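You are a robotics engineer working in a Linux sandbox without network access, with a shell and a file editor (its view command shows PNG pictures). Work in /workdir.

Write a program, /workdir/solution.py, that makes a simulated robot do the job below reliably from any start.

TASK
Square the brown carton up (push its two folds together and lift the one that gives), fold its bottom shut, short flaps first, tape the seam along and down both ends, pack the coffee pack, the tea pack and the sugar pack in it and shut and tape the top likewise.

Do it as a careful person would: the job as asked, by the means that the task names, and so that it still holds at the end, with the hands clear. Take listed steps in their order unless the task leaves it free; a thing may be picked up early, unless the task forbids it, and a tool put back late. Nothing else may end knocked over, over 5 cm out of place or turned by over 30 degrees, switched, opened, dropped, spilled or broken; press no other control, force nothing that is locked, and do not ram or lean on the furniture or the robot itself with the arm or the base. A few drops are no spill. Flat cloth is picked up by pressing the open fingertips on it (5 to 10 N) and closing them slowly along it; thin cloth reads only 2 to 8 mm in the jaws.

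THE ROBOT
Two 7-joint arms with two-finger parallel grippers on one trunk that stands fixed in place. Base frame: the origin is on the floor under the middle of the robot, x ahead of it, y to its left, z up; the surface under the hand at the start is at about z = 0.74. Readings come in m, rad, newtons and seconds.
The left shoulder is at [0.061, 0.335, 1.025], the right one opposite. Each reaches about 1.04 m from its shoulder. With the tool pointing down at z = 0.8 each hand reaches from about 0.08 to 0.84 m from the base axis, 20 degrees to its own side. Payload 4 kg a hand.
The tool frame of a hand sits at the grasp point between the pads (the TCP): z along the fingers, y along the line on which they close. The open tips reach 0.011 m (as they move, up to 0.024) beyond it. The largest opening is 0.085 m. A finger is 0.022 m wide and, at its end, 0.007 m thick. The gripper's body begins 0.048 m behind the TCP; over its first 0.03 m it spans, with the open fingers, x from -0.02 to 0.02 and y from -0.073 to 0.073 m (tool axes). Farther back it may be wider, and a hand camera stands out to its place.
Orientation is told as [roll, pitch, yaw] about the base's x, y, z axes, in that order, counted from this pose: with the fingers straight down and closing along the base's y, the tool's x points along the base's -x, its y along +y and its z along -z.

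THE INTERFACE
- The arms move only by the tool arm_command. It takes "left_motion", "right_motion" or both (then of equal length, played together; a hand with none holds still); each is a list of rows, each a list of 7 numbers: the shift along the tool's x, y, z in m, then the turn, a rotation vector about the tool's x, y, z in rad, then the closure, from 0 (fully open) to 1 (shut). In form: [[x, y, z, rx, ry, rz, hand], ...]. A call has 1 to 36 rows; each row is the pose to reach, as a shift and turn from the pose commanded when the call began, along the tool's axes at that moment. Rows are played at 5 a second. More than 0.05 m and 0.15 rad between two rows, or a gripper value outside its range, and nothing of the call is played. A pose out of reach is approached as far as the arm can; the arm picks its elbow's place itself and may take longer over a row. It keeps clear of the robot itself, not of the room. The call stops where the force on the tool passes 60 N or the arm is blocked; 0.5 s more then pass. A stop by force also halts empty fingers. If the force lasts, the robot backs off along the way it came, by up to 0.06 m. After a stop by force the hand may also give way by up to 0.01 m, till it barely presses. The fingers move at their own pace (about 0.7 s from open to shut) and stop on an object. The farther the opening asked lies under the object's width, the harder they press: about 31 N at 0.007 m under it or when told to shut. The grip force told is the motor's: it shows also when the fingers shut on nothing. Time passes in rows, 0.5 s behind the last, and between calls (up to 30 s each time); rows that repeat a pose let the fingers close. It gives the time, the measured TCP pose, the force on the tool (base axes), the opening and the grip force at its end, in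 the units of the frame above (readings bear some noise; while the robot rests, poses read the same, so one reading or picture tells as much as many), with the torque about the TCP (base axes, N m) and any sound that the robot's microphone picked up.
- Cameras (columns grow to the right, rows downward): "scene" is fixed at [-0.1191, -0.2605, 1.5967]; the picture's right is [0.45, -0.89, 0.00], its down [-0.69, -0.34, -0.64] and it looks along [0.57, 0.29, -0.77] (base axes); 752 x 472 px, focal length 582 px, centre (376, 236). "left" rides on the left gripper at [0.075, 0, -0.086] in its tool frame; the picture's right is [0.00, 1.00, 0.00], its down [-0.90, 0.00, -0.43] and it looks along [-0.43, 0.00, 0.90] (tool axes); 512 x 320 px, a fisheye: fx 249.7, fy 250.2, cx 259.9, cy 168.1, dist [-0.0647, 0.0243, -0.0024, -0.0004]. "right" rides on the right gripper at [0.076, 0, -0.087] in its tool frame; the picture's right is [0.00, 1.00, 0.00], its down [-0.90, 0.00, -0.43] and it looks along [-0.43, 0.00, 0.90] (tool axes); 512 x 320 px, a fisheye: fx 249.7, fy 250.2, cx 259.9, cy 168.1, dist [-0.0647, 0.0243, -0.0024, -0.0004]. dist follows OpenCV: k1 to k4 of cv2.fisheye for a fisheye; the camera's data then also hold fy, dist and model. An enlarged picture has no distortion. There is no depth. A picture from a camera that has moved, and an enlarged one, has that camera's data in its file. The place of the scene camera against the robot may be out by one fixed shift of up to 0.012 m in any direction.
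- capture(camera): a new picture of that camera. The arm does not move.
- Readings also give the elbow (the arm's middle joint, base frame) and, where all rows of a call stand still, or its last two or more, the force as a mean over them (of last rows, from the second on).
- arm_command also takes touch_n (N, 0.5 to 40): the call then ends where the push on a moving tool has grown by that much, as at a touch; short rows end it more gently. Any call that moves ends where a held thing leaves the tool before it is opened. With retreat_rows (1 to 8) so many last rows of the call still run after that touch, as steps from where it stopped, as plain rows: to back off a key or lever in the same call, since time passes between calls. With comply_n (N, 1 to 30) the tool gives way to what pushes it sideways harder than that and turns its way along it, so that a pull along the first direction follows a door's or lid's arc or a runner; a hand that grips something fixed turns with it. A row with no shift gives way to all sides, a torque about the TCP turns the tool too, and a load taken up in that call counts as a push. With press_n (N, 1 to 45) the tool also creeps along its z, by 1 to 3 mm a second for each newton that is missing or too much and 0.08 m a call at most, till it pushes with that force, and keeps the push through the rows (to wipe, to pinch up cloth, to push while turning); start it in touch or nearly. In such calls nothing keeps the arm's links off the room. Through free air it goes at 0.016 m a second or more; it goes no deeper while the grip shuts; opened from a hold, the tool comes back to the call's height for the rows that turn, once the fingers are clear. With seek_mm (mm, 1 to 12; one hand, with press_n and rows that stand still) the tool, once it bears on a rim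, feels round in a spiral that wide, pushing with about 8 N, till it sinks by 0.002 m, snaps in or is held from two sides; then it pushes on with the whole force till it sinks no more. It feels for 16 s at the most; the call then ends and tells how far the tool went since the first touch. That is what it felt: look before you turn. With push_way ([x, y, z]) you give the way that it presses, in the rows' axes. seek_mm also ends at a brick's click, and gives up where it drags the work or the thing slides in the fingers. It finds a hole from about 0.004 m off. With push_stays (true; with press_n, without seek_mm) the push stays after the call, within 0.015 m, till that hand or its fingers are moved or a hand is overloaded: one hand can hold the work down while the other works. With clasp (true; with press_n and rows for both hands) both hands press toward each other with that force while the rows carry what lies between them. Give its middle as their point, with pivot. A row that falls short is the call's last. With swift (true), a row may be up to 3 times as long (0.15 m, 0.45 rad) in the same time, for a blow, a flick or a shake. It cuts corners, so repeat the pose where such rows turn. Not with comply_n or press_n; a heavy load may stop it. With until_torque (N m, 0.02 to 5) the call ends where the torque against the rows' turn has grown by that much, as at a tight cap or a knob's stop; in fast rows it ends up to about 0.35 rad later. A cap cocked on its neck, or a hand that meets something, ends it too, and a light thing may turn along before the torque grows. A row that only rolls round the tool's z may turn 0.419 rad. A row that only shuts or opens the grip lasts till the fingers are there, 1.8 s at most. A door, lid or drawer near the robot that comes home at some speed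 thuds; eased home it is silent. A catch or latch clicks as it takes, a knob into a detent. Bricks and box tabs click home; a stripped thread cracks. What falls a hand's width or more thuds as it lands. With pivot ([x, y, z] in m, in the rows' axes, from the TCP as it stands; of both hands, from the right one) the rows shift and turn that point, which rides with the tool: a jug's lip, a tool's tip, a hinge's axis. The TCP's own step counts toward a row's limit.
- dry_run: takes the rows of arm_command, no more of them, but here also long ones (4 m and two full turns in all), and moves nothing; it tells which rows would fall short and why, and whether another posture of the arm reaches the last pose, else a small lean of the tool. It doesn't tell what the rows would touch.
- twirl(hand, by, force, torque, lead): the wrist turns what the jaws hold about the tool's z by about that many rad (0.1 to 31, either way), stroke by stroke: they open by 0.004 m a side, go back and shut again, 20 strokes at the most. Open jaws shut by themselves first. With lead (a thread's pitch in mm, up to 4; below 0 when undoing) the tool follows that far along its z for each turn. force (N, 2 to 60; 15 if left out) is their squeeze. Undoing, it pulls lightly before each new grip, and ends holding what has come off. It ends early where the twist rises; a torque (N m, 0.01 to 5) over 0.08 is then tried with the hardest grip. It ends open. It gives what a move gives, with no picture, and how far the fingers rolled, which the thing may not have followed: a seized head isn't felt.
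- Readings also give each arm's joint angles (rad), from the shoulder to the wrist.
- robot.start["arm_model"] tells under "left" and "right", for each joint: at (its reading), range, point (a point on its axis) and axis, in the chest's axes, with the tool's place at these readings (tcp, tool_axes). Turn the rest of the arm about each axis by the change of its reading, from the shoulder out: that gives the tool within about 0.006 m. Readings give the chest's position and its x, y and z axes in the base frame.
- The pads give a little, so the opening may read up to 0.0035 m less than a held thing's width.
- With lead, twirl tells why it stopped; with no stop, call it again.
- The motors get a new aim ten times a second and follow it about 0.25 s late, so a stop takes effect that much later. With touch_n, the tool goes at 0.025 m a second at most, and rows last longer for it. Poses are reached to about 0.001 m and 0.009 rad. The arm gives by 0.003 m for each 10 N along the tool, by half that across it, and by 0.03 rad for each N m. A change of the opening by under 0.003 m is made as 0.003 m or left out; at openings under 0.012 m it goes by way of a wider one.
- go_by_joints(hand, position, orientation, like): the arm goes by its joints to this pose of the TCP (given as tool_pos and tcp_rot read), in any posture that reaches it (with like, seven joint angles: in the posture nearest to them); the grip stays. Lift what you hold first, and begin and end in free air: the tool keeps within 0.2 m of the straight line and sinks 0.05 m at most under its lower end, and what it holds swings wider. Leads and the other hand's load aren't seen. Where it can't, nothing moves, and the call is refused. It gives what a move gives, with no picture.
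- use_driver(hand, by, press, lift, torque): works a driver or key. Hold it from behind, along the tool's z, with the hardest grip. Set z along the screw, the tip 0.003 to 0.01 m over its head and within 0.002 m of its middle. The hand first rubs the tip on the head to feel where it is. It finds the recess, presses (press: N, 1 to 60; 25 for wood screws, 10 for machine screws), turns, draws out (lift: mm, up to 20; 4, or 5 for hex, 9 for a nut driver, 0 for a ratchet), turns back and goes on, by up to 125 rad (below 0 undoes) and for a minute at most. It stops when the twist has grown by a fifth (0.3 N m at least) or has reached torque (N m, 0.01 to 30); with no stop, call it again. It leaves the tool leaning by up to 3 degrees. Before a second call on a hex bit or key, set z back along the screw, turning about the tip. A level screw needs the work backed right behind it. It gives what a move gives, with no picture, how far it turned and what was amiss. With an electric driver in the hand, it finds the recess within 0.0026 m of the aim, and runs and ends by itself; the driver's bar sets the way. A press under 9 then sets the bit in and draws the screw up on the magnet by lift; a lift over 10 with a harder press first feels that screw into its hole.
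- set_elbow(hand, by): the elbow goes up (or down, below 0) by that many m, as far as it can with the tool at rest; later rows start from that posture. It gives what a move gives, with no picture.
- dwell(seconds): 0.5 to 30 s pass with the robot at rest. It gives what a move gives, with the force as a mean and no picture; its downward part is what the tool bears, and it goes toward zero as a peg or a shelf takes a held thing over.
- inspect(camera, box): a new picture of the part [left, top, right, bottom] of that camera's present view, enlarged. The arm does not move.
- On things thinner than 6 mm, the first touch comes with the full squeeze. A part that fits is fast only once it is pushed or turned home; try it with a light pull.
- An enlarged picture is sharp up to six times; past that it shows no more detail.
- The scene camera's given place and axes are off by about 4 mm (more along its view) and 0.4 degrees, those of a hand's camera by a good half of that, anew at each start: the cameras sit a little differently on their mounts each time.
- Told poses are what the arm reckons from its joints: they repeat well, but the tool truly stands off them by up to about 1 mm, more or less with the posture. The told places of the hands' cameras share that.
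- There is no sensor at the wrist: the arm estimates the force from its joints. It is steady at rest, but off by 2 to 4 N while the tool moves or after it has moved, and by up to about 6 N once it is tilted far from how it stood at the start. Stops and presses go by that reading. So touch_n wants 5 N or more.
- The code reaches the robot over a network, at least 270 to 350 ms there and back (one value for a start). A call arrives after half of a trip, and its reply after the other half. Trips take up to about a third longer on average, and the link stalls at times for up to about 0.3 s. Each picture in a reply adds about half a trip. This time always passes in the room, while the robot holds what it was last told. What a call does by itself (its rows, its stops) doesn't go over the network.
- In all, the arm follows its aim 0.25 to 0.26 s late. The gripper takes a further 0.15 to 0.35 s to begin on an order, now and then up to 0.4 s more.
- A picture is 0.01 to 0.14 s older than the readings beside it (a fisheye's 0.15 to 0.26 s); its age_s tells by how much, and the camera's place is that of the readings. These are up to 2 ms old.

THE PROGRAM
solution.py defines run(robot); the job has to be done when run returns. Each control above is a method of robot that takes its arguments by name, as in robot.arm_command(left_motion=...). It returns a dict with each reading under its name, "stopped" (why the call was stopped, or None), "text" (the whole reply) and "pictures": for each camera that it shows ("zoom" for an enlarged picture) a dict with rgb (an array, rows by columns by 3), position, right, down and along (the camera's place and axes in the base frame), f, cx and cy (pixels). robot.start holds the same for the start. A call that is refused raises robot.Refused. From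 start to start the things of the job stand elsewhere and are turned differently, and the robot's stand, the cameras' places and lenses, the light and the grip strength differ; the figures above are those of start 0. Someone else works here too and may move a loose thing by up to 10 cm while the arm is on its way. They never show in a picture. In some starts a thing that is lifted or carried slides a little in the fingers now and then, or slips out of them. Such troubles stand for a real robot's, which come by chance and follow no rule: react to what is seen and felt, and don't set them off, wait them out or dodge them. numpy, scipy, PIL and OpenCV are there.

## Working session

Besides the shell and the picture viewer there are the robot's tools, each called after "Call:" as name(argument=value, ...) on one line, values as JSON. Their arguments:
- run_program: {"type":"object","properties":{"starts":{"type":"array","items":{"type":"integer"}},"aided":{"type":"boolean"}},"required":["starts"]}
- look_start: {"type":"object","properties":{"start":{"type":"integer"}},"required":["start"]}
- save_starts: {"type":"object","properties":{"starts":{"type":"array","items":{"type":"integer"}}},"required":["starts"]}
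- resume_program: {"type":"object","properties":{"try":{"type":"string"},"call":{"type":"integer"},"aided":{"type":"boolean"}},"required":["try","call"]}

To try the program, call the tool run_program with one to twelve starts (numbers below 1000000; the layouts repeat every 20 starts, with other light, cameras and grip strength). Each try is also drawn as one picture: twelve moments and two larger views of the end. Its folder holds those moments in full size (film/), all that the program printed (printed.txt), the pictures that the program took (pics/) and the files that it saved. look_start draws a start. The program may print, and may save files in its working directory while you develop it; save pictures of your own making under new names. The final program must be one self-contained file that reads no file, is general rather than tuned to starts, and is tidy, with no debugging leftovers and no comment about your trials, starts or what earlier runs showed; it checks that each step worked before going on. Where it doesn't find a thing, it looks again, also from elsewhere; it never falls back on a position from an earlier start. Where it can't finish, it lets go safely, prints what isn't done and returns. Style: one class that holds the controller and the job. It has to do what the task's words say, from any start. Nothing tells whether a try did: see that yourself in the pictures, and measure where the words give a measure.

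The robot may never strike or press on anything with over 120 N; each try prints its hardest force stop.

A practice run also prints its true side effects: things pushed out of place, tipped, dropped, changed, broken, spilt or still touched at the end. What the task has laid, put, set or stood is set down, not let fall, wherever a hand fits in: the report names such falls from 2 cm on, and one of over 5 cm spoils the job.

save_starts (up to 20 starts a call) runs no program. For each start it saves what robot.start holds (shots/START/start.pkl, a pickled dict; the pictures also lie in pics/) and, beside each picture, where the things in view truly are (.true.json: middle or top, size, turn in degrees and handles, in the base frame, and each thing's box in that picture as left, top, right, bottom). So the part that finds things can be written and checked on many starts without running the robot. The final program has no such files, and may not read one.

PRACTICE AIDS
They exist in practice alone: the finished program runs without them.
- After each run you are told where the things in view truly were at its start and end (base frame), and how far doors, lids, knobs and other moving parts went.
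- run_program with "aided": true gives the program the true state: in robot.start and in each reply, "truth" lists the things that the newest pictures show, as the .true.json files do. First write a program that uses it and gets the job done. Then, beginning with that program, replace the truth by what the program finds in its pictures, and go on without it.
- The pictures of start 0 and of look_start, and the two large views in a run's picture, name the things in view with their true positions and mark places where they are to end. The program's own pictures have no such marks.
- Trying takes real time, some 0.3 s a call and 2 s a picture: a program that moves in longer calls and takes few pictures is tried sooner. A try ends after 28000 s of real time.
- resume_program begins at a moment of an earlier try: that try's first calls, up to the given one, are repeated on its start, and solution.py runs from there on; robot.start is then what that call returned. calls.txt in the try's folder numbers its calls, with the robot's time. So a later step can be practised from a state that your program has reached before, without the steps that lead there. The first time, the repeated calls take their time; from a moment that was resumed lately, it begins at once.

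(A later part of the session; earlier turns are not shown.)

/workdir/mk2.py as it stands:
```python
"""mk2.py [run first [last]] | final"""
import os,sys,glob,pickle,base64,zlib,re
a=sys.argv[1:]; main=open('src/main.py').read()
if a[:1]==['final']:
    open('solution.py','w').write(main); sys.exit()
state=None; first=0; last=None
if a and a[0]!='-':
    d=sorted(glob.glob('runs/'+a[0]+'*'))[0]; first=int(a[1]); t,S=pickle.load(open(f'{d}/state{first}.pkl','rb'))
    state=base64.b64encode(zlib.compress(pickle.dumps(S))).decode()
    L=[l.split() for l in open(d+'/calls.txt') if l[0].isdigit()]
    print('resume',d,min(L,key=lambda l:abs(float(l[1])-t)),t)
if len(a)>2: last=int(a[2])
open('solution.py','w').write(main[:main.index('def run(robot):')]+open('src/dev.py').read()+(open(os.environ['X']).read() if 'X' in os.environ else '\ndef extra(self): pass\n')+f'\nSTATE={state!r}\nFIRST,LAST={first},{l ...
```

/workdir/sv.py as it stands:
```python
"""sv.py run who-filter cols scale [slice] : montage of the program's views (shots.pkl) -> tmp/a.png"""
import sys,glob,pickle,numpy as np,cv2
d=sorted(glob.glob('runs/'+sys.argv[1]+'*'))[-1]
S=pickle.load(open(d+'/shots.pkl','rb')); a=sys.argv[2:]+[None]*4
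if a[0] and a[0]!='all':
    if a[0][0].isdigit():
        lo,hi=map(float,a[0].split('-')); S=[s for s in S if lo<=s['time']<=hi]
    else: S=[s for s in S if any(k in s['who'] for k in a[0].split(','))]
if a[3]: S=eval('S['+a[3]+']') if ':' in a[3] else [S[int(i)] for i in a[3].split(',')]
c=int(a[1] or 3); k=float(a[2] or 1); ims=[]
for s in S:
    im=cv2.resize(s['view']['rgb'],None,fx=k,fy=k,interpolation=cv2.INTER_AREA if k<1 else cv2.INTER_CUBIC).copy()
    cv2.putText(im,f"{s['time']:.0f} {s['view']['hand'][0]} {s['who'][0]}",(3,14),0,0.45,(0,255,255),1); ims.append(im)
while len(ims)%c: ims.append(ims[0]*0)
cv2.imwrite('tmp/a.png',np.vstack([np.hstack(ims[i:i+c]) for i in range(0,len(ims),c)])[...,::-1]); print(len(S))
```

```bash
cd /workdir && cut -c1-220 runs/060_start135/log.txt | head -60; python3 sv.py 060_start135 all 4 0.62 0:12
```

```text
1275 cost right lay_gun_over [-0.4  1.  -2.2  1.6  0.9  2.   3.1] 21.89
1303   . lay_gun_over r[0.3857, -0.2216, 0.861] F[-1.4, 1.0, 3.3] w0.0698 ! touch
1313   . lay_gun_over r[0.3795, -0.3014, 0.7846] F[0.1, 3.5, 1.0] w0.022
1318   . lay_gun_over r[0.3804, -0.2972, 0.8844] F[-2.4, 2.5, -1.1] w0.0504
1355 find gun True [0.396, -0.424, -1.623] [0.9, 0.26] err [1.8, 2.1] 1.0
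1366 find gun True [0.394, -0.424, -1.628] [0.99, 0.24] err [-0.3, 2.9] 0.7
1368   . grip_gun r[0.3713, -0.3521, 0.87] F[-0.5, 2.1, 0.5] w0.0504
1369   . grip_gun r[0.3714, -0.3519, 0.8252] F[-2.4, 1.5, 0.9] w0.0504
1372   . grip_gun r[0.3713, -0.3524, 0.77] F[-2.3, 1.1, 2.5] w0.0504
1374 grip True 0.022 0.0
1374 hub [ 70.2 -23.8 -26.5] T [ 0.32 -0.11 -0.1 ] grip 38.9
1381   . bring_gun_home r[0.4365, -0.6095, 0.7897] F[-1.8, 1.4, -4.3] w0.022
1381 hub [ 70.4 -23.7 -25.8] T [-0.35 -0.23 -0.05] grip 38.8
1384   . lay_gun_down r[0.4364, -0.6104, 0.7704] F[-1.5, 1.9, -4.0] w0.022 ! touch
1387   . lay_gun_down r[0.4371, -0.6083, 0.9403] F[-2.0, -0.1, 0.2] w0.0508
1392 find gun True [0.502, -0.569, 0.237] [1.0, 0.18] err [1.0, -0.7] 0.6
1406 carton [0.4349, -0.1514, -0.0364] [1.0, 0.72, 0.75, 0.73, 0.67, 0.75] true [0.436, -0.083, 0.792] -2 bbf=90 btf=90 bw=92 fbf=90 ftf=90 lbf=90 ltf=90 lw=88 rtf=90 rw=88
Done: extra
12
```

View /workdir/tmp/a.png

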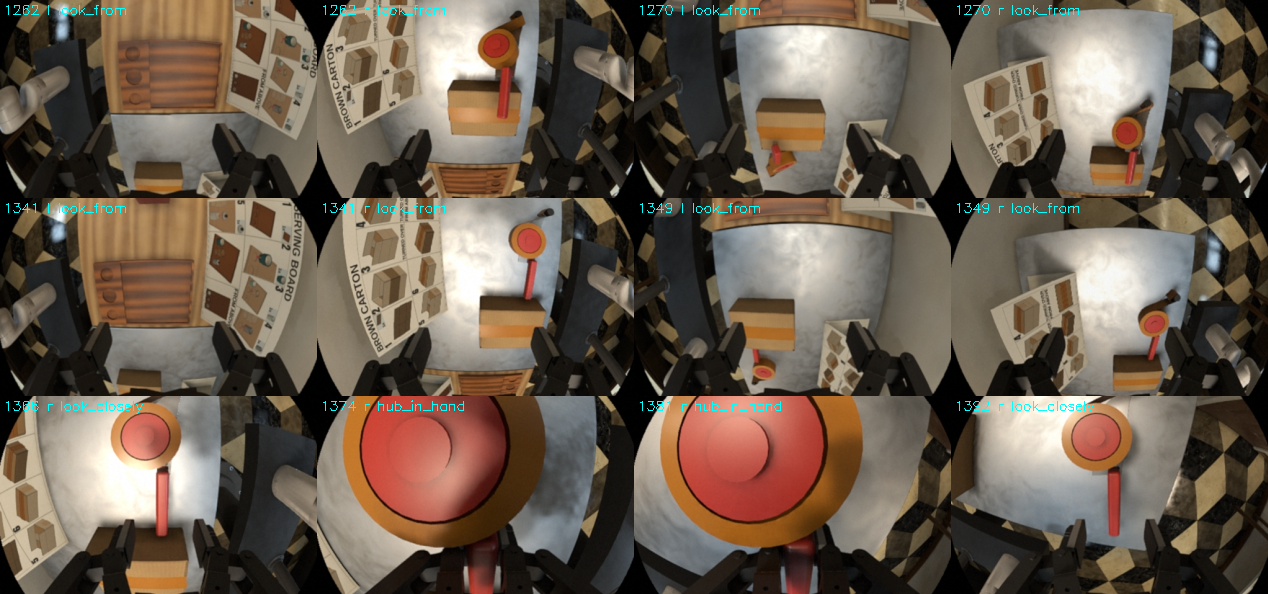

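```bash
cd /workdir && cp src/main.py tmp/main_060.py && python3 mk2.py
```

```text
(no output)
```

Call:
run_program(starts=[154,151,159,160,161,163,164,165,166,167,168,169], aided=true)

```text
start 154: the program ran to its end; ended at 1921 s after 674 calls; force stops 0; side effects: none; picture: runs/061_start154/film.png
truly, at the start (base frame, m): brown carton middle [0.495, -0.093, 0.742], turned -93.0 degrees; coffee pack middle [0.385, 0.126, 0.76], turned 52.0 degrees; brown carton inside top [0.451, -0.091, 0.813], turned -93.0 degrees; tea pack middle [0.458, 0.239, 0.759], turned 15.0 degrees; sugar pack middle [0.652, 0.224, 0.756], turned -135.0 degrees; brown carton back top flap middle [0.574, -0.237, 0.751], turned to 0.0 degrees (shut 90.0, open 0.0); brown carton back wall middle [0.488, -0.233, 0.751], turned to 178.0 degrees (shut 90.0, open 0.0); brown carton back bottom flap middle [0.402, -0.228, 0.751], turned to 0.0 degrees (shut 90.0, open 0.0); brown carton front top flap middle [0.582, -0.098, 0.742], turned to 0.0 degrees (shut 90.0, open 0.0); brown carton left top flap middle [0.579, -0.067, 0.748], turned to 0.0 degrees (shut 90.0, open 0.0); brown carton left wall middle [0.497, -0.063, 0.748], turned to 2.0 degrees (shut 90.0, open 0.0); brown carton front bottom flap middle [0.409, -0.088, 0.742], turned to 0.0 degrees (shut 90.0, open 0.0); red tape gun middle [0.626, -0.452, 0.769], turned 5.0 degrees; carton leaflet middle [0.765, -0.076, 0.873], turned -84.0 degrees; brown carton left bottom flap middle [0.415, -0.059, 0.748], turned to 0.0 degrees (shut 90.0, open 0.0); serving board middle [0.53, 0.465, 0.748], turned -90.0 degrees
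truly, at the end (base frame, m): brown carton middle [0.522, -0.088, 0.792], turned -90.0 degrees; brown carton right top flap middle [0.448, -0.156, 0.839], turned to 89.7 degrees (shut 90.0, open 0.0); brown carton left top flap middle [0.452, -0.024, 0.839], turned to 89.7 degrees (shut 90.0, open 0.0); brown carton right wall middle [0.449, -0.192, 0.792], turned to 87.6 degrees (shut 90.0, open 0.0); brown carton back top flap middle [0.414, -0.093, 0.843], turned to 90.0 degrees (shut 90.0, open 0.0); brown carton left wall middle [0.45, 0.012, 0.792], turned to 87.6 degrees (shut 90.0, open 0.0); brown carton front top flap middle [0.486, -0.087, 0.843], turned to 90.0 degrees (shut 90.0, open 0.0); brown carton back wall middle [0.378, -0.093, 0.792], turned to 92.4 degrees (shut 90.0, open 0.0); red tape gun middle [0.628, -0.456, 0.769], turned 5.0 degrees
truly, parts that move: brown carton back top flap turns from 90 (shut) to 0 (open) degrees: 0 at the start, -0.1 to 90.8 on the way, 90 at the end; brown carton back wall turns from 90 (shut) to 0 (open) degrees: 178 at the start, 45 to 178 on the way, 92.4 at the end; brown carton back bottom flap turns from 90 (shut) to 0 (open) degrees: 0 at the start, 0 to 90.3 on the way, 90 at the end; brown carton front top flap turns from 90 (shut) to 0 (open) degrees: 0 at the start, -1.1 to 90.3 on the way, 90 at the end; brown carton left top flap turns from 90 (shut) to 0 (open) degrees: 0 at the start, 0 to 105.4 on the way, 89.7 at the end; brown carton left wall turns from 90 (shut) to 0 (open) degrees: 2 at the start, 2 to 135 on the way, 87.6 at the end; brown carton front bottom flap turns from 90 (shut) to 0 (open) degrees: 0 at the start, 0 to 90.3 on the way, 90 at the end; brown carton left bottom flap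 turns from 90 (shut) to 0 (open) degrees: 0 at the start, 0 to 148.3 on the way, 89.7 at the end
all done

start 151: the program ran to its end; ended at 1860 s after 641 calls; force stops 0; side effects: none; picture: runs/061_start151/film.png
truly, at the start (base frame, m): coffee pack middle [0.476, 0.045, 0.76], turned -29.0 degrees; brown carton inside top [0.609, -0.109, 0.813], turned -131.0 degrees; tea pack middle [0.638, 0.101, 0.759], turned -83.0 degrees; sugar pack middle [0.743, 0.047, 0.756], turned 76.0 degrees; brown carton left bottom flap middle [0.6, -0.062, 0.748], turned to 0.0 degrees (shut 90.0, open 0.0); brown carton front bottom flap middle [0.578, -0.082, 0.742], turned to 0.0 degrees (shut 90.0, open 0.0); brown carton back bottom flap middle [0.485, -0.187, 0.751], turned to 0.0 degrees (shut 90.0, open 0.0); brown carton back wall middle [0.55, -0.244, 0.751], turned to 178.0 degrees (shut 90.0, open 0.0); serving board middle [0.63, 0.365, 0.748], turned -90.0 degrees; brown carton back top flap middle [0.615, -0.301, 0.751], turned to 0.0 degrees (shut 90.0, open 0.0); brown carton left wall middle [0.662, -0.116, 0.748], turned to 2.0 degrees (shut 90.0, open 0.0); brown carton front top flap middle [0.708, -0.196, 0.742], turned to 0.0 degrees (shut 90.0, open 0.0); red tape gun middle [0.599, -0.511, 0.769], turned 10.0 degrees; brown carton left top flap middle [0.724, -0.17, 0.748], turned to 0.0 degrees (shut 90.0, open 0.0)
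truly, at the end (base frame, m): brown carton middle [0.606, -0.07, 0.792], turned -91.0 degrees; brown carton right top flap middle [0.533, -0.135, 0.839], turned to 89.9 degrees (shut 90.0, open 0.0); brown carton left top flap middle [0.536, -0.003, 0.839], turned to 89.9 degrees (shut 90.0, open 0.0); brown carton right wall middle [0.532, -0.171, 0.792], turned to 89.3 degrees (shut 90.0, open 0.0); brown carton left wall middle [0.536, 0.033, 0.792], turned to 89.3 degrees (shut 90.0, open 0.0); brown carton back top flap middle [0.498, -0.069, 0.843], turned to 90.2 degrees (shut 90.0, open 0.0); brown carton front top flap middle [0.571, -0.069, 0.843], turned to 90.2 degrees (shut 90.0, open 0.0); brown carton back wall middle [0.463, -0.068, 0.792], turned to 90.7 degrees (shut 90.0, open 0.0); red tape gun middle [0.596, -0.513, 0.769], turned 11.0 degrees; serving board middle [0.63, 0.365, 0.748], turned -90.0 degrees
truly, parts that move: brown carton left bottom flap turns from 90 (shut) to 0 (open) degrees: 0 at the start, 0 to 147.1 on the way, 89.7 at the end; brown carton front bottom flap turns from 90 (shut) to 0 (open) degrees: 0 at the start, 0 to 90.3 on the way, 90 at the end; brown carton back bottom flap turns from 90 (shut) to 0 (open) degrees: 0 at the start, 0 to 90.3 on the way, 90 at the end; brown carton back wall turns from 90 (shut) to 0 (open) degrees: 178 at the start, 45 to 178 on the way, 90.7 at the end; brown carton back top flap turns from 90 (shut) to 0 (open) degrees: 0 at the start, -0.7 to 91.2 on the way, 90.2 at the end; brown carton left wall turns from 90 (shut) to 0 (open) degrees: 2 at the start, 2 to 135 on the way, 89.3 at the end; brown carton front top flap turns from 90 (shut) to 0 (open) degrees: 0 at the start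, -0.9 to 90.3 on the way, 90.2 at the end; brown carton left top flap turns from 90 (shut) to 0 (open) degrees: 0 at the start, -1.5 to 105.2 on the way, 89.9 at the end
The sugar slipped out of the hand; looking for it.

start 159: the program ran to its end; ended at 1666 s after 556 calls; force stops 0; side effects: none; picture: runs/061_start159/film.png
truly, at the start (base frame, m): brown carton middle [0.458, -0.002, 0.742], turned -81.0 degrees; coffee pack middle [0.4, 0.173, 0.76], turned 105.0 degrees; brown carton inside top [0.414, -0.01, 0.813], turned -81.0 degrees; tea pack middle [0.643, 0.199, 0.759], turned -14.0 degrees; sugar pack middle [0.666, -0.033, 0.756], turned -90.0 degrees; brown carton back top flap middle [0.566, -0.127, 0.751], turned to 0.0 degrees (shut 90.0, open 0.0); brown carton back wall middle [0.48, -0.141, 0.751], turned to 178.0 degrees (shut 90.0, open 0.0); brown carton right top flap middle [0.566, -0.157, 0.744], turned to -0.0 degrees (shut 90.0, open 0.0); brown carton right wall middle [0.485, -0.171, 0.744], turned to 2.0 degrees (shut 90.0, open 0.0); brown carton back bottom flap middle [0.395, -0.154, 0.751], turned to 0.0 degrees (shut 90.0, open 0.0); brown carton right bottom flap middle [0.404, -0.183, 0.744], turned to -0.0 degrees (shut 90.0, open 0.0); brown carton front top flap middle [0.543, 0.011, 0.742], turned to 0.0 degrees (shut 90.0, open 0.0); brown carton left top flap middle [0.535, 0.04, 0.748], turned to 0.0 degrees (shut 90.0, open 0.0); brown carton left wall middle [0.453, 0.027, 0.748], turned to 2.0 degrees (shut 90.0, open 0.0); brown carton front bottom flap middle [0.373, -0.016, 0.742], turned to 0.0 degrees (shut 90.0, open 0.0); brown carton left bottom flap middle [0.372, 0.014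, 0.748], turned to 0.0 degrees (shut 90.0, open 0.0)
truly, at the end (base frame, m): brown carton middle [0.521, -0.001, 0.792], turned -91.0 degrees; brown carton right top flap middle [0.448, -0.068, 0.839], turned to 89.9 degrees (shut 90.0, open 0.0); brown carton left top flap middle [0.451, 0.065, 0.839], turned to 89.9 degrees (shut 90.0, open 0.0); brown carton right wall middle [0.447, -0.103, 0.792], turned to 88.8 degrees (shut 90.0, open 0.0); brown carton left wall middle [0.451, 0.1, 0.792], turned to 88.8 degrees (shut 90.0, open 0.0); brown carton back top flap middle [0.413, -0.002, 0.843], turned to 90.2 degrees (shut 90.0, open 0.0); brown carton front top flap middle [0.486, -0.001, 0.843], turned to 90.2 degrees (shut 90.0, open 0.0); brown carton back wall middle [0.378, -0.001, 0.792], turned to 91.2 degrees (shut 90.0, open 0.0); red tape gun middle [0.551, -0.365, 0.769], turned 5.0 degrees; serving board middle [0.53, 0.465, 0.748], turned -90.0 degrees
truly, parts that move: brown carton back top flap turns from 90 (shut) to 0 (open) degrees: 0 at the start, -0.3 to 91.1 on the way, 90.2 at the end; brown carton back wall turns from 90 (shut) to 0 (open) degrees: 178 at the start, 45 to 178 on the way, 91.2 at the end; brown carton right top flap turns from 90 (shut) to 0 (open) degrees: -0 at the start, -0 to 106.4 on the way, 89.9 at the end; brown carton right wall turns from 90 (shut) to 0 (open) degrees: 2 at the start, 2 to 135 on the way, 88.8 at the end; brown carton back bottom flap turns from 90 (shut) to 0 (open) degrees: 0 at the start, 0 to 90.3 on the way, 90 at the end; brown carton right bottom flap turns from 90 (shut) to 0 (open) degrees: -0 at the start, -0 to 148.1 on the way, 89.7 at the end; brown carton front top flap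 turns from 90 (shut) to 0 (open) degrees: 0 at the start, -1 to 90.3 on the way, 90.2 at the end; brown carton left top flap turns from 90 (shut) to 0 (open) degrees: 0 at the start, 0 to 105.2 on the way, 89.9 at the end
The coffee slipped out of the hand; looking for it.

start 160: the program ran to its end; ended at 1843 s after 650 calls; force stops 0; side effects: none; picture: runs/061_start160/film.png
truly, at the start (base frame, m): brown carton middle [0.347, 0.003, 0.742], turned -96.0 degrees; coffee pack middle [0.525, 0.168, 0.76], turned -167.0 degrees; brown carton inside top [0.303, 0.008, 0.813], turned -96.0 degrees; tea pack middle [0.363, 0.199, 0.759], turned -129.0 degrees; sugar pack middle [0.533, 0.272, 0.756], turned 118.0 degrees; serving board middle [0.43, 0.515, 0.748], turned -90.0 degrees; brown carton back top flap middle [0.417, -0.146, 0.751], turned to 0.0 degrees (shut 90.0, open 0.0); brown carton front top flap middle [0.433, -0.007, 0.742], turned to 0.0 degrees (shut 90.0, open 0.0); brown carton back wall middle [0.331, -0.136, 0.751], turned to 178.0 degrees (shut 90.0, open 0.0); brown carton left top flap middle [0.432, 0.024, 0.748], turned to 0.0 degrees (shut 90.0, open 0.0); setting leaflet middle [0.733, 0.63, 0.873], turned -90.0 degrees; carton leaflet middle [0.706, -0.094, 0.873], turned -94.0 degrees; brown carton left wall middle [0.35, 0.033, 0.748], turned to 2.0 degrees (shut 90.0, open 0.0); brown carton back bottom flap middle [0.245, -0.126, 0.751], turned to 0.0 degrees (shut 90.0, open 0.0); brown carton front bottom flap middle [0.261, 0.013, 0.742], turned to 0.0 degrees (shut 90.0, open 0.0); brown carton left bottom flap middle [0.268, 0.042, 0.748], turned to 0.0 degrees (shut 90.0, open 0.0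)
truly, at the end (base frame, m): brown carton middle [0.463, 0.004, 0.792], turned -91.0 degrees; brown carton right top flap middle [0.39, -0.062, 0.839], turned to 89.9 degrees (shut 90.0, open 0.0); brown carton left top flap middle [0.393, 0.071, 0.839], turned to 89.9 degrees (shut 90.0, open 0.0); brown carton right wall middle [0.389, -0.097, 0.792], turned to 89.3 degrees (shut 90.0, open 0.0); brown carton left wall middle [0.393, 0.106, 0.792], turned to 89.3 degrees (shut 90.0, open 0.0); brown carton back top flap middle [0.355, 0.004, 0.843], turned to 90.2 degrees (shut 90.0, open 0.0); brown carton front top flap middle [0.427, 0.004, 0.843], turned to 90.2 degrees (shut 90.0, open 0.0); red tape gun middle [0.408, -0.362, 0.769], turned 6.0 degrees; brown carton back wall middle [0.319, 0.005, 0.792], turned to 90.7 degrees (shut 90.0, open 0.0); carton leaflet middle [0.706, -0.094, 0.873], turned -94.0 degrees
truly, parts that move: brown carton back top flap turns from 90 (shut) to 0 (open) degrees: 0 at the start, -0.4 to 91.3 on the way, 90.2 at the end; brown carton front top flap turns from 90 (shut) to 0 (open) degrees: 0 at the start, -1.2 to 90.3 on the way, 90.2 at the end; brown carton back wall turns from 90 (shut) to 0 (open) degrees: 178 at the start, 45 to 178 on the way, 90.7 at the end; brown carton left top flap turns from 90 (shut) to 0 (open) degrees: 0 at the start, 0 to 105.2 on the way, 89.9 at the end; brown carton left wall turns from 90 (shut) to 0 (open) degrees: 2 at the start, 2 to 135 on the way, 89.3 at the end; brown carton back bottom flap turns from 90 (shut) to 0 (open) degrees: 0 at the start, 0 to 90.3 on the way, 90 at the end; brown carton front bottom flap turns from 90 (shut) to 0 (open) degrees: 0 at the start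, 0 to 90.3 on the way, 90 at the end; brown carton left bottom flap turns from 90 (shut) to 0 (open) degrees: 0 at the start, 0 to 150.3 on the way, 89.7 at the end
all done

start 161: the program ran to its end; ended at 1583 s after 521 calls; force stops 0; side effects: none; picture: runs/061_start161/film.png
truly, at the start (base frame, m): brown carton middle [0.387, -0.133, 0.742], turned -69.0 degrees; coffee pack middle [0.378, 0.068, 0.76], turned 88.0 degrees; brown carton inside top [0.346, -0.149, 0.813], turned -69.0 degrees; tea pack middle [0.363, 0.184, 0.759], turned -127.0 degrees; sugar pack middle [0.497, 0.082, 0.756], turned 101.0 degrees; brown carton back top flap middle [0.518, -0.232, 0.751], turned to 0.0 degrees (shut 90.0, open 0.0); brown carton back wall middle [0.438, -0.264, 0.751], turned to 178.0 degrees (shut 90.0, open 0.0); brown carton front top flap middle [0.468, -0.102, 0.742], turned to 0.0 degrees (shut 90.0, open 0.0); brown carton back bottom flap middle [0.358, -0.295, 0.751], turned to 0.0 degrees (shut 90.0, open 0.0); brown carton left top flap middle [0.453, -0.075, 0.748], turned to 0.0 degrees (shut 90.0, open 0.0); brown carton left wall middle [0.376, -0.105, 0.748], turned to 2.0 degrees (shut 90.0, open 0.0); carton leaflet middle [0.745, -0.108, 0.873], turned -98.0 degrees; brown carton front bottom flap middle [0.307, -0.165, 0.742], turned to 0.0 degrees (shut 90.0, open 0.0); brown carton left bottom flap middle [0.299, -0.135, 0.748], turned to 0.0 degrees (shut 90.0, open 0.0); red tape gun middle [0.53, -0.482, 0.769], turned 3.0 degrees; serving board middle [0.48, 0.415, 0.748], turned -90.0 degrees
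truly, at the end (base frame, m): brown carton middle [0.481, -0.118, 0.792], turned -90.0 degrees; brown carton left top flap middle [0.411, -0.053, 0.839], turned to 89.9 degrees (shut 90.0, open 0.0); brown carton right top flap middle [0.408, -0.186, 0.839], turned to 89.9 degrees (shut 90.0, open 0.0); brown carton left wall middle [0.41, -0.018, 0.792], turned to 88.6 degrees (shut 90.0, open 0.0); brown carton right wall middle [0.409, -0.221, 0.792], turned to 88.6 degrees (shut 90.0, open 0.0); brown carton front top flap middle [0.446, -0.118, 0.843], turned to 90.2 degrees (shut 90.0, open 0.0); brown carton back top flap middle [0.373, -0.121, 0.843], turned to 90.2 degrees (shut 90.0, open 0.0); brown carton back wall middle [0.338, -0.121, 0.792], turned to 91.4 degrees (shut 90.0, open 0.0); red tape gun middle [0.526, -0.483, 0.769], turned 3.0 degrees
truly, parts that move: brown carton back top flap turns from 90 (shut) to 0 (open) degrees: 0 at the start, -0.1 to 91.1 on the way, 90.2 at the end; brown carton back wall turns from 90 (shut) to 0 (open) degrees: 178 at the start, 46.4 to 178 on the way, 91.4 at the end; brown carton front top flap turns from 90 (shut) to 0 (open) degrees: 0 at the start, -1.9 to 90.3 on the way, 90.2 at the end; brown carton back bottom flap turns from 90 (shut) to 0 (open) degrees: 0 at the start, 0 to 90.3 on the way, 90 at the end; brown carton left top flap turns from 90 (shut) to 0 (open) degrees: 0 at the start, 0 to 105.2 on the way, 89.9 at the end; brown carton left wall turns from 90 (shut) to 0 (open) degrees: 2 at the start, 2 to 133.6 on the way, 88.6 at the end; brown carton front bottom flap turns from 90 (shut) to 0 (open) degrees: 0 at the start, 0 to 90.3 on the way, 90 at the end; brown carton left bottom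 flap turns from 90 (shut) to 0 (open) degrees: 0 at the start, 0 to 148.9 on the way, 89.7 at the end
all done

start 163: the program ran to its end; ended at 1605 s after 553 calls; force stops 0; side effects: none; picture: runs/061_start163/film.png
truly, at the start (base frame, m): brown carton middle [0.479, -0.249, 0.742], turned -82.0 degrees; coffee pack middle [0.444, 0.131, 0.76], turned -164.0 degrees; brown carton inside top [0.435, -0.255, 0.813], turned -82.0 degrees; tea pack middle [0.608, -0.086, 0.759], turned 145.0 degrees; sugar pack middle [0.475, -0.057, 0.756], turned 156.0 degrees; brown carton back wall middle [0.499, -0.387, 0.751], turned to 178.0 degrees (shut 90.0, open 0.0); brown carton back bottom flap middle [0.413, -0.4, 0.751], turned to 0.0 degrees (shut 90.0, open 0.0); brown carton right wall middle [0.503, -0.417, 0.744], turned to 2.0 degrees (shut 90.0, open 0.0); brown carton back top flap middle [0.584, -0.375, 0.751], turned to 0.0 degrees (shut 90.0, open 0.0); brown carton right bottom flap middle [0.421, -0.429, 0.744], turned to -0.0 degrees (shut 90.0, open 0.0); brown carton right top flap middle [0.585, -0.405, 0.744], turned to -0.0 degrees (shut 90.0, open 0.0); brown carton left wall middle [0.474, -0.219, 0.748], turned to 2.0 degrees (shut 90.0, open 0.0); brown carton front bottom flap middle [0.393, -0.261, 0.742], turned to 0.0 degrees (shut 90.0, open 0.0); brown carton left bottom flap middle [0.393, -0.231, 0.748], turned to 0.0 degrees (shut 90.0, open 0.0); brown carton front top flap middle [0.564, -0.237, 0.742], turned to 0.0 degrees (shut 90.0, open 0.0); brown carton left top flap middle [0.556, -0.207, 0.748], turned to 0.0 degrees (shut 90.0, open 0.0)
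truly, at the end (base frame, m): brown carton middle [0.521, -0.145, 0.792], turned -91.0 degrees; brown carton left top flap middle [0.451, -0.077, 0.839], turned to 89.7 degrees (shut 90.0, open 0.0); brown carton right top flap middle [0.447, -0.21, 0.839], turned to 89.7 degrees (shut 90.0, open 0.0); brown carton left wall middle [0.452, -0.042, 0.792], turned to 89.2 degrees (shut 90.0, open 0.0); brown carton right wall middle [0.446, -0.245, 0.792], turned to 89.2 degrees (shut 90.0, open 0.0); brown carton back top flap middle [0.413, -0.144, 0.843], turned to 89.9 degrees (shut 90.0, open 0.0); brown carton front top flap middle [0.485, -0.144, 0.843], turned to 90.0 degrees (shut 90.0, open 0.0); brown carton back wall middle [0.377, -0.143, 0.792], turned to 90.8 degrees (shut 90.0, open 0.0); red tape gun middle [0.52, -0.584, 0.769], turned 3.0 degrees
truly, parts that move: brown carton back wall turns from 90 (shut) to 0 (open) degrees: 178 at the start, 46 to 178 on the way, 90.8 at the end; brown carton back bottom flap turns from 90 (shut) to 0 (open) degrees: 0 at the start, 0 to 90.3 on the way, 90 at the end; brown carton right wall turns from 90 (shut) to 0 (open) degrees: 2 at the start, 2 to 134 on the way, 89.2 at the end; brown carton back top flap turns from 90 (shut) to 0 (open) degrees: 0 at the start, -0.5 to 90.2 on the way, 89.9 at the end; brown carton right bottom flap turns from 90 (shut) to 0 (open) degrees: -0 at the start, -0 to 147.8 on the way, 89.7 at the end; brown carton right top flap turns from 90 (shut) to 0 (open) degrees: -0 at the start, -0.6 to 106.6 on the way, 89.7 at the end; brown carton left wall turns from 90 (shut) to 0 (open) degrees: 2 at the start, 2 to 134 on the way, 89.2 at the end; brown carton front bottom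 flap turns from 90 (shut) to 0 (open) degrees: 0 at the start, 0 to 90.3 on the way, 90 at the end
The sugar slipped out of the hand; looking for it.

start 164: the program ran to its end; ended at 1565 s after 534 calls; force stops 0; side effects: none; picture: runs/061_start164/film.png
truly, at the start (base frame, m): brown carton middle [0.477, -0.167, 0.742], turned -113.0 degrees; coffee pack middle [0.404, 0.047, 0.76], turned 16.0 degrees; brown carton inside top [0.436, -0.15, 0.813], turned -113.0 degrees; tea pack middle [0.351, 0.186, 0.759], turned 96.0 degrees; sugar pack middle [0.51, 0.113, 0.756], turned -91.0 degrees; brown carton back top flap middle [0.502, -0.329, 0.751], turned to 0.0 degrees (shut 90.0, open 0.0); brown carton back wall middle [0.423, -0.296, 0.751], turned to 178.0 degrees (shut 90.0, open 0.0); red tape gun middle [0.493, -0.504, 0.769], turned 16.0 degrees; brown carton front top flap middle [0.557, -0.201, 0.742], turned to 0.0 degrees (shut 90.0, open 0.0); brown carton left top flap middle [0.565, -0.171, 0.748], turned to 0.0 degrees (shut 90.0, open 0.0); brown carton back bottom flap middle [0.343, -0.262, 0.751], turned to 0.0 degrees (shut 90.0, open 0.0); brown carton left wall middle [0.489, -0.139, 0.748], turned to 2.0 degrees (shut 90.0, open 0.0); carton leaflet middle [0.804, -0.25, 0.873], turned -93.0 degrees; serving board middle [0.53, 0.415, 0.748], turned -90.0 degrees; brown carton front bottom flap middle [0.398, -0.133, 0.742], turned to 0.0 degrees (shut 90.0, open 0.0); brown carton left bottom flap middle [0.413, -0.107, 0.748], turned to 0.0 degrees (shut 90.0, open 0.0)
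truly, at the end (base frame, m): brown carton middle [0.521, -0.136, 0.792], turned -90.0 degrees; brown carton right top flap middle [0.448, -0.202, 0.839], turned to 89.8 degrees (shut 90.0, open 0.0); brown carton left top flap middle [0.449, -0.07, 0.839], turned to 89.8 degrees (shut 90.0, open 0.0); brown carton right wall middle [0.448, -0.238, 0.792], turned to 89.7 degrees (shut 90.0, open 0.0); brown carton left wall middle [0.449, -0.034, 0.792], turned to 89.7 degrees (shut 90.0, open 0.0); brown carton front top flap middle [0.485, -0.136, 0.843], turned to 90.2 degrees (shut 90.0, open 0.0); brown carton back top flap middle [0.413, -0.136, 0.843], turned to 90.1 degrees (shut 90.0, open 0.0); brown carton back wall middle [0.377, -0.136, 0.792], turned to 90.3 degrees (shut 90.0, open 0.0); red tape gun middle [0.494, -0.508, 0.769], turned 16.0 degrees
truly, parts that move: brown carton back top flap turns from 90 (shut) to 0 (open) degrees: 0 at the start, -0.7 to 90.7 on the way, 90.1 at the end; brown carton back wall turns from 90 (shut) to 0 (open) degrees: 178 at the start, 45 to 178 on the way, 90.3 at the end; brown carton front top flap turns from 90 (shut) to 0 (open) degrees: 0 at the start, -0.4 to 90.3 on the way, 90.2 at the end; brown carton left top flap turns from 90 (shut) to 0 (open) degrees: 0 at the start, 0 to 105.5 on the way, 89.8 at the end; brown carton back bottom flap turns from 90 (shut) to 0 (open) degrees: 0 at the start, 0 to 90.3 on the way, 90 at the end; brown carton left wall turns from 90 (shut) to 0 (open) degrees: 2 at the start, 2 to 135 on the way, 89.7 at the end; brown carton front bottom flap turns from 90 (shut) to 0 (open) degrees: 0 at the start, 0 to 90.3 on the way, 90 at the end; brown carton left bottom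 flap turns from 90 (shut) to 0 (open) degrees: 0 at the start, 0 to 147.7 on the way, 89.7 at the end
all done

start 165: the program ran to its end; ended at 1686 s after 589 calls; force stops 0; side effects: none; picture: runs/061_start165/film.png
truly, at the start (base frame, m): brown carton middle [0.446, -0.055, 0.742], turned -76.0 degrees; coffee pack middle [0.324, 0.219, 0.76], turned 125.0 degrees; brown carton inside top [0.403, -0.066, 0.813], turned -76.0 degrees; tea pack middle [0.453, 0.132, 0.759], turned -40.0 degrees; sugar pack middle [0.668, 0.156, 0.756], turned 117.0 degrees; brown carton back top flap middle [0.564, -0.17, 0.751], turned to 0.0 degrees (shut 90.0, open 0.0); brown carton back wall middle [0.48, -0.191, 0.751], turned to 178.0 degrees (shut 90.0, open 0.0); brown carton front top flap middle [0.53, -0.034, 0.742], turned to 0.0 degrees (shut 90.0, open 0.0); brown carton back bottom flap middle [0.396, -0.212, 0.751], turned to 0.0 degrees (shut 90.0, open 0.0); brown carton left top flap middle [0.518, -0.006, 0.748], turned to 0.0 degrees (shut 90.0, open 0.0); brown carton left wall middle [0.438, -0.026, 0.748], turned to 2.0 degrees (shut 90.0, open 0.0); carton leaflet middle [0.766, -0.149, 0.873], turned -92.0 degrees; brown carton front bottom flap middle [0.362, -0.077, 0.742], turned to 0.0 degrees (shut 90.0, open 0.0); brown carton left bottom flap middle [0.359, -0.046, 0.748], turned to 0.0 degrees (shut 90.0, open 0.0); red tape gun middle [0.457, -0.407, 0.769], turned 0.0 degrees; serving board middle [0.48, 0.465, 0.748], turned -90.0 degrees
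truly, at the end (base frame, m): brown carton middle [0.522, -0.054, 0.792], turned -91.0 degrees; brown carton right top flap middle [0.449, -0.119, 0.839], turned to 89.8 degrees (shut 90.0, open 0.0); brown carton left top flap middle [0.451, 0.014, 0.839], turned to 89.8 degrees (shut 90.0, open 0.0); brown carton right wall middle [0.448, -0.154, 0.792], turned to 89.9 degrees (shut 90.0, open 0.0); brown carton left wall middle [0.452, 0.049, 0.792], turned to 89.9 degrees (shut 90.0, open 0.0); brown carton front top flap middle [0.486, -0.053, 0.843], turned to 90.2 degrees (shut 90.0, open 0.0); brown carton back top flap middle [0.414, -0.052, 0.843], turned to 90.1 degrees (shut 90.0, open 0.0); red tape gun middle [0.46, -0.414, 0.769], turned 0.0 degrees; brown carton back wall middle [0.378, -0.051, 0.792], turned to 90.1 degrees (shut 90.0, open 0.0); carton leaflet middle [0.766, -0.149, 0.873], turned -92.0 degrees
truly, parts that move: brown carton back top flap turns from 90 (shut) to 0 (open) degrees: 0 at the start, -0.3 to 91.4 on the way, 90.1 at the end; brown carton back wall turns from 90 (shut) to 0 (open) degrees: 178 at the start, 45 to 178 on the way, 90.1 at the end; brown carton front top flap turns from 90 (shut) to 0 (open) degrees: 0 at the start, -1.5 to 90.3 on the way, 90.2 at the end; brown carton back bottom flap turns from 90 (shut) to 0 (open) degrees: 0 at the start, 0 to 90.3 on the way, 90 at the end; brown carton left top flap turns from 90 (shut) to 0 (open) degrees: 0 at the start, 0 to 105.1 on the way, 89.8 at the end; brown carton left wall turns from 90 (shut) to 0 (open) degrees: 2 at the start, 2 to 135 on the way, 89.9 at the end; brown carton front bottom flap turns from 90 (shut) to 0 (open) degrees: 0 at the start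, 0 to 90.3 on the way, 90 at the end; brown carton left bottom flap turns from 90 (shut) to 0 (open) degrees: 0 at the start, 0 to 147.7 on the way, 89.7 at the end
all done

start 166: the program ran to its end; ended at 1759 s after 599 calls; force stops 0; side effects: none; picture: runs/061_start166/film.png
truly, at the start (base frame, m): brown carton middle [0.576, -0.156, 0.742], turned -115.0 degrees; coffee pack middle [0.494, 0.106, 0.76], turned 6.0 degrees; brown carton inside top [0.535, -0.136, 0.813], turned -115.0 degrees; tea pack middle [0.492, 0.198, 0.759], turned -88.0 degrees; sugar pack middle [0.655, 0.046, 0.756], turned 102.0 degrees; brown carton back bottom flap middle [0.437, -0.245, 0.751], turned to 0.0 degrees (shut 90.0, open 0.0); brown carton back wall middle [0.515, -0.282, 0.751], turned to 178.0 degrees (shut 90.0, open 0.0); brown carton right bottom flap middle [0.428, -0.274, 0.744], turned to -0.0 degrees (shut 90.0, open 0.0); brown carton right wall middle [0.502, -0.309, 0.744], turned to 2.0 degrees (shut 90.0, open 0.0); brown carton back top flap middle [0.593, -0.319, 0.751], turned to 0.0 degrees (shut 90.0, open 0.0); brown carton front bottom flap middle [0.498, -0.118, 0.742], turned to 0.0 degrees (shut 90.0, open 0.0); brown carton right top flap middle [0.577, -0.345, 0.744], turned to -0.0 degrees (shut 90.0, open 0.0); brown carton left bottom flap middle [0.514, -0.093, 0.748], turned to 0.0 degrees (shut 90.0, open 0.0); brown carton left wall middle [0.589, -0.128, 0.748], turned to 2.0 degrees (shut 90.0, open 0.0); brown carton front top flap middle [0.653, -0.193, 0.742], turned to 0.0 degrees (shut 90.0, open 0.0); brown carton left top flap middle [0.663, -0.164, 0.748], turned to 0.0 degrees (shut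 90.0, open 0.0)
truly, at the end (base frame, m): brown carton middle [0.521, -0.144, 0.792], turned -91.0 degrees; brown carton right top flap middle [0.447, -0.212, 0.839], turned to 89.9 degrees (shut 90.0, open 0.0); brown carton left top flap middle [0.452, -0.079, 0.839], turned to 89.9 degrees (shut 90.0, open 0.0); brown carton right wall middle [0.448, -0.247, 0.792], turned to 88.1 degrees (shut 90.0, open 0.0); brown carton left wall middle [0.451, -0.044, 0.792], turned to 88.1 degrees (shut 90.0, open 0.0); brown carton back top flap middle [0.413, -0.147, 0.843], turned to 90.2 degrees (shut 90.0, open 0.0); brown carton front top flap middle [0.486, -0.144, 0.843], turned to 90.2 degrees (shut 90.0, open 0.0); brown carton back wall middle [0.378, -0.146, 0.792], turned to 91.9 degrees (shut 90.0, open 0.0); red tape gun middle [0.526, -0.514, 0.769], turned 5.0 degrees
truly, parts that move: brown carton back bottom flap turns from 90 (shut) to 0 (open) degrees: 0 at the start, 0 to 90.3 on the way, 90 at the end; brown carton back wall turns from 90 (shut) to 0 (open) degrees: 178 at the start, 45 to 178 on the way, 91.9 at the end; brown carton right bottom flap turns from 90 (shut) to 0 (open) degrees: -0 at the start, -0 to 148.7 on the way, 89.7 at the end; brown carton right wall turns from 90 (shut) to 0 (open) degrees: 2 at the start, 2 to 135 on the way, 88.1 at the end; brown carton back top flap turns from 90 (shut) to 0 (open) degrees: 0 at the start, -0.3 to 90.9 on the way, 90.2 at the end; brown carton front bottom flap turns from 90 (shut) to 0 (open) degrees: 0 at the start, 0 to 90.3 on the way, 90 at the end; brown carton right top flap turns from 90 (shut) to 0 (open) degrees: -0 at the start, -0 to 106.2 on the way, 89.9 at the end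; brown carton left bottom flap turns from 90 (shut) to 0 (open) degrees: 0 at the start, 0 to 147.4 on the way, 89.7 at the end
The hands look for the tape gun, because the tape gun is not at its place.

start 167: the program ran to its end; ended at 1628 s after 571 calls; force stops 0; side effects: none; picture: runs/061_start167/film.png
truly, at the start (base frame, m): brown carton middle [0.493, -0.123, 0.742], turned -54.0 degrees; coffee pack middle [0.43, 0.086, 0.76], turned -125.0 degrees; brown carton inside top [0.456, -0.149, 0.813], turned -54.0 degrees; tea pack middle [0.608, 0.074, 0.759], turned 173.0 degrees; sugar pack middle [0.652, 0.199, 0.756], turned 62.0 degrees; brown carton back bottom flap middle [0.504, -0.287, 0.751], turned to 0.0 degrees (shut 90.0, open 0.0); brown carton back wall middle [0.574, -0.237, 0.751], turned to 178.0 degrees (shut 90.0, open 0.0); brown carton back top flap middle [0.644, -0.187, 0.751], turned to 0.0 degrees (shut 90.0, open 0.0); brown carton left top flap middle [0.542, -0.051, 0.748], turned to 0.0 degrees (shut 90.0, open 0.0); brown carton front bottom flap middle [0.422, -0.173, 0.742], turned to 0.0 degrees (shut 90.0, open 0.0); brown carton front top flap middle [0.563, -0.073, 0.742], turned to 0.0 degrees (shut 90.0, open 0.0); brown carton left bottom flap middle [0.408, -0.147, 0.748], turned to 0.0 degrees (shut 90.0, open 0.0); red tape gun middle [0.68, -0.52, 0.769], turned 9.0 degrees; brown carton left wall middle [0.475, -0.099, 0.748], turned to 2.0 degrees (shut 90.0, open 0.0); serving board middle [0.58, 0.415, 0.748], turned -90.0 degrees; carton leaflet middle [0.85, -0.133, 0.873], turned -84.0 degrees
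truly, at the end (base frame, m): brown carton middle [0.557, -0.114, 0.792], turned -91.0 degrees; brown carton right top flap middle [0.483, -0.182, 0.839], turned to 89.9 degrees (shut 90.0, open 0.0); brown carton left top flap middle [0.487, -0.05, 0.839], turned to 89.9 degrees (shut 90.0, open 0.0); brown carton right wall middle [0.483, -0.218, 0.792], turned to 88.0 degrees (shut 90.0, open 0.0); brown carton left wall middle [0.486, -0.014, 0.792], turned to 88.0 degrees (shut 90.0, open 0.0); brown carton back top flap middle [0.449, -0.117, 0.843], turned to 90.2 degrees (shut 90.0, open 0.0); brown carton front top flap middle [0.521, -0.114, 0.843], turned to 90.2 degrees (shut 90.0, open 0.0); brown carton back wall middle [0.413, -0.117, 0.792], turned to 92.0 degrees (shut 90.0, open 0.0); red tape gun middle [0.678, -0.517, 0.769], turned 12.0 degrees
truly, parts that move: brown carton back bottom flap turns from 90 (shut) to 0 (open) degrees: 0 at the start, 0 to 90.3 on the way, 90 at the end; brown carton back wall turns from 90 (shut) to 0 (open) degrees: 178 at the start, 45 to 178 on the way, 92 at the end; brown carton back top flap turns from 90 (shut) to 0 (open) degrees: 0 at the start, -0.9 to 90.9 on the way, 90.2 at the end; brown carton left top flap turns from 90 (shut) to 0 (open) degrees: 0 at the start, 0 to 105.6 on the way, 89.9 at the end; brown carton front bottom flap turns from 90 (shut) to 0 (open) degrees: 0 at the start, 0 to 90.3 on the way, 90 at the end; brown carton front top flap turns from 90 (shut) to 0 (open) degrees: 0 at the start, -0.2 to 90.3 on the way, 90.2 at the end; brown carton left bottom flap turns from 90 (shut) to 0 (open) degrees: 0 at the start, 0 to 147.9 on the way, 89.7 at the end; brown carton left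 wall turns from 90 (shut) to 0 (open) degrees: 2 at the start, 2 to 135 on the way, 88 at the end
The sugar slipped out of the hand; looking for it.
The sugar slipped out of the hand; looking for it.

start 168: the program ran to its end; ended at 1639 s after 541 calls; force stops 0; side effects: none; picture: runs/061_start168/film.png
truly, at the start (base frame, m): brown carton middle [0.551, -0.068, 0.742], turned -81.0 degrees; coffee pack middle [0.409, 0.087, 0.76], turned 87.0 degrees; brown carton inside top [0.507, -0.075, 0.813], turned -81.0 degrees; tea pack middle [0.469, 0.196, 0.759], turned -149.0 degrees; sugar pack middle [0.679, 0.097, 0.756], turned -84.0 degrees; brown carton back bottom flap middle [0.489, -0.22, 0.751], turned to 0.0 degrees (shut 90.0, open 0.0); brown carton back wall middle [0.574, -0.206, 0.751], turned to 178.0 degrees (shut 90.0, open 0.0); brown carton right bottom flap middle [0.497, -0.249, 0.744], turned to -0.0 degrees (shut 90.0, open 0.0); brown carton right wall middle [0.579, -0.236, 0.744], turned to 2.0 degrees (shut 90.0, open 0.0); brown carton front bottom flap middle [0.466, -0.082, 0.742], turned to 0.0 degrees (shut 90.0, open 0.0); brown carton left bottom flap middle [0.465, -0.051, 0.748], turned to 0.0 degrees (shut 90.0, open 0.0); brown carton left wall middle [0.546, -0.038, 0.748], turned to 2.0 degrees (shut 90.0, open 0.0); brown carton back top flap middle [0.659, -0.192, 0.751], turned to 0.0 degrees (shut 90.0, open 0.0); brown carton right top flap middle [0.66, -0.222, 0.744], turned to -0.0 degrees (shut 90.0, open 0.0); brown carton front top flap middle [0.636, -0.054, 0.742], turned to 0.0 degrees (shut 90.0, open 0.0); brown carton left top flap middle [0.628, -0.025, 0.748], turned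 to 0.0 degrees (shut 90.0, open 0.0)
truly, at the end (base frame, m): brown carton middle [0.521, -0.031, 0.792], turned -91.0 degrees; brown carton right top flap middle [0.448, -0.097, 0.839], turned to 89.9 degrees (shut 90.0, open 0.0); brown carton left top flap middle [0.45, 0.035, 0.839], turned to 89.9 degrees (shut 90.0, open 0.0); brown carton right wall middle [0.448, -0.133, 0.792], turned to 89.4 degrees (shut 90.0, open 0.0); brown carton left wall middle [0.45, 0.071, 0.792], turned to 89.4 degrees (shut 90.0, open 0.0); brown carton back top flap middle [0.413, -0.031, 0.843], turned to 90.2 degrees (shut 90.0, open 0.0); brown carton front top flap middle [0.486, -0.031, 0.843], turned to 90.2 degrees (shut 90.0, open 0.0); brown carton back wall middle [0.378, -0.031, 0.792], turned to 90.6 degrees (shut 90.0, open 0.0); red tape gun middle [0.555, -0.407, 0.769], turned 26.0 degrees
truly, parts that move: brown carton back bottom flap turns from 90 (shut) to 0 (open) degrees: 0 at the start, 0 to 90.3 on the way, 90 at the end; brown carton back wall turns from 90 (shut) to 0 (open) degrees: 178 at the start, 45 to 178 on the way, 90.6 at the end; brown carton right bottom flap turns from 90 (shut) to 0 (open) degrees: -0 at the start, -0 to 148.1 on the way, 89.7 at the end; brown carton right wall turns from 90 (shut) to 0 (open) degrees: 2 at the start, 2 to 135 on the way, 89.4 at the end; brown carton front bottom flap turns from 90 (shut) to 0 (open) degrees: 0 at the start, 0 to 90.3 on the way, 90 at the end; brown carton left bottom flap turns from 90 (shut) to 0 (open) degrees: 0 at the start, 0 to 149.2 on the way, 89.7 at the end; brown carton left wall turns from 90 (shut) to 0 (open) degrees: 2 at the start, 2 to 135 on the way, 89.4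 at the end; brown carton back top flap turns from 90 (shut) to 0 (open) degrees: 0 at the start, -0.1 to 91.3 on the way, 90.2 at the end
all done

start 169: the program ran to its end; ended at 1535 s after 523 calls; force stops 0; side effects: none; picture: runs/061_start169/film.png
truly, at the start (base frame, m): brown carton middle [0.442, -0.033, 0.742], turned -54.0 degrees; coffee pack middle [0.518, 0.15, 0.76], turned -46.0 degrees; brown carton inside top [0.406, -0.059, 0.813], turned -54.0 degrees; tea pack middle [0.654, 0.247, 0.759], turned 115.0 degrees; sugar pack middle [0.639, 0.12, 0.756], turned 24.0 degrees; brown carton back wall middle [0.524, -0.146, 0.751], turned to 178.0 degrees (shut 90.0, open 0.0); brown carton back bottom flap middle [0.455, -0.197, 0.751], turned to 0.0 degrees (shut 90.0, open 0.0); brown carton right bottom flap middle [0.476, -0.219, 0.744], turned to -0.0 degrees (shut 90.0, open 0.0); brown carton back top flap middle [0.594, -0.095, 0.751], turned to 0.0 degrees (shut 90.0, open 0.0); brown carton left top flap middle [0.491, 0.04, 0.748], turned to 0.0 degrees (shut 90.0, open 0.0); brown carton front bottom flap middle [0.372, -0.084, 0.742], turned to 0.0 degrees (shut 90.0, open 0.0); brown carton left wall middle [0.424, -0.008, 0.748], turned to 2.0 degrees (shut 90.0, open 0.0); brown carton left bottom flap middle [0.357, -0.057, 0.748], turned to 0.0 degrees (shut 90.0, open 0.0); brown carton front top flap middle [0.511, 0.018, 0.742], turned to 0.0 degrees (shut 90.0, open 0.0); serving board middle [0.53, 0.465, 0.748], turned -90.0 degrees; carton leaflet middle [0.822, -0.099, 0.873], turned -92.0 degrees
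truly, at the end (base frame, m): brown carton middle [0.522, -0.082, 0.792], turned -91.0 degrees; brown carton left top flap middle [0.452, -0.018, 0.839], turned to 89.9 degrees (shut 90.0, open 0.0); brown carton right top flap middle [0.447, -0.15, 0.839], turned to 89.9 degrees (shut 90.0, open 0.0); brown carton left wall middle [0.451, 0.018, 0.792], turned to 87.7 degrees (shut 90.0, open 0.0); brown carton right wall middle [0.448, -0.186, 0.792], turned to 87.7 degrees (shut 90.0, open 0.0); brown carton front top flap middle [0.486, -0.082, 0.843], turned to 90.2 degrees (shut 90.0, open 0.0); brown carton back top flap middle [0.414, -0.086, 0.843], turned to 90.2 degrees (shut 90.0, open 0.0); brown carton back wall middle [0.378, -0.085, 0.792], turned to 92.3 degrees (shut 90.0, open 0.0); red tape gun middle [0.599, -0.447, 0.769], turned -6.0 degrees
truly, parts that move: brown carton back wall turns from 90 (shut) to 0 (open) degrees: 178 at the start, 45 to 178 on the way, 92.3 at the end; brown carton back bottom flap turns from 90 (shut) to 0 (open) degrees: 0 at the start, 0 to 90.3 on the way, 90 at the end; brown carton right bottom flap turns from 90 (shut) to 0 (open) degrees: -0 at the start, -0 to 149.2 on the way, 89.7 at the end; brown carton back top flap turns from 90 (shut) to 0 (open) degrees: 0 at the start, -0.9 to 90.5 on the way, 90.2 at the end; brown carton left top flap turns from 90 (shut) to 0 (open) degrees: 0 at the start, 0 to 105.3 on the way, 89.9 at the end; brown carton front bottom flap turns from 90 (shut) to 0 (open) degrees: 0 at the start, 0 to 90.3 on the way, 90 at the end; brown carton left wall turns from 90 (shut) to 0 (open) degrees: 2 at the start, 2 to 135 on the way, 87.7 at the end; brown carton left bottom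 flap turns from 90 (shut) to 0 (open) degrees: 0 at the start, 0 to 147.2 on the way, 89.7 at the end
all done
```

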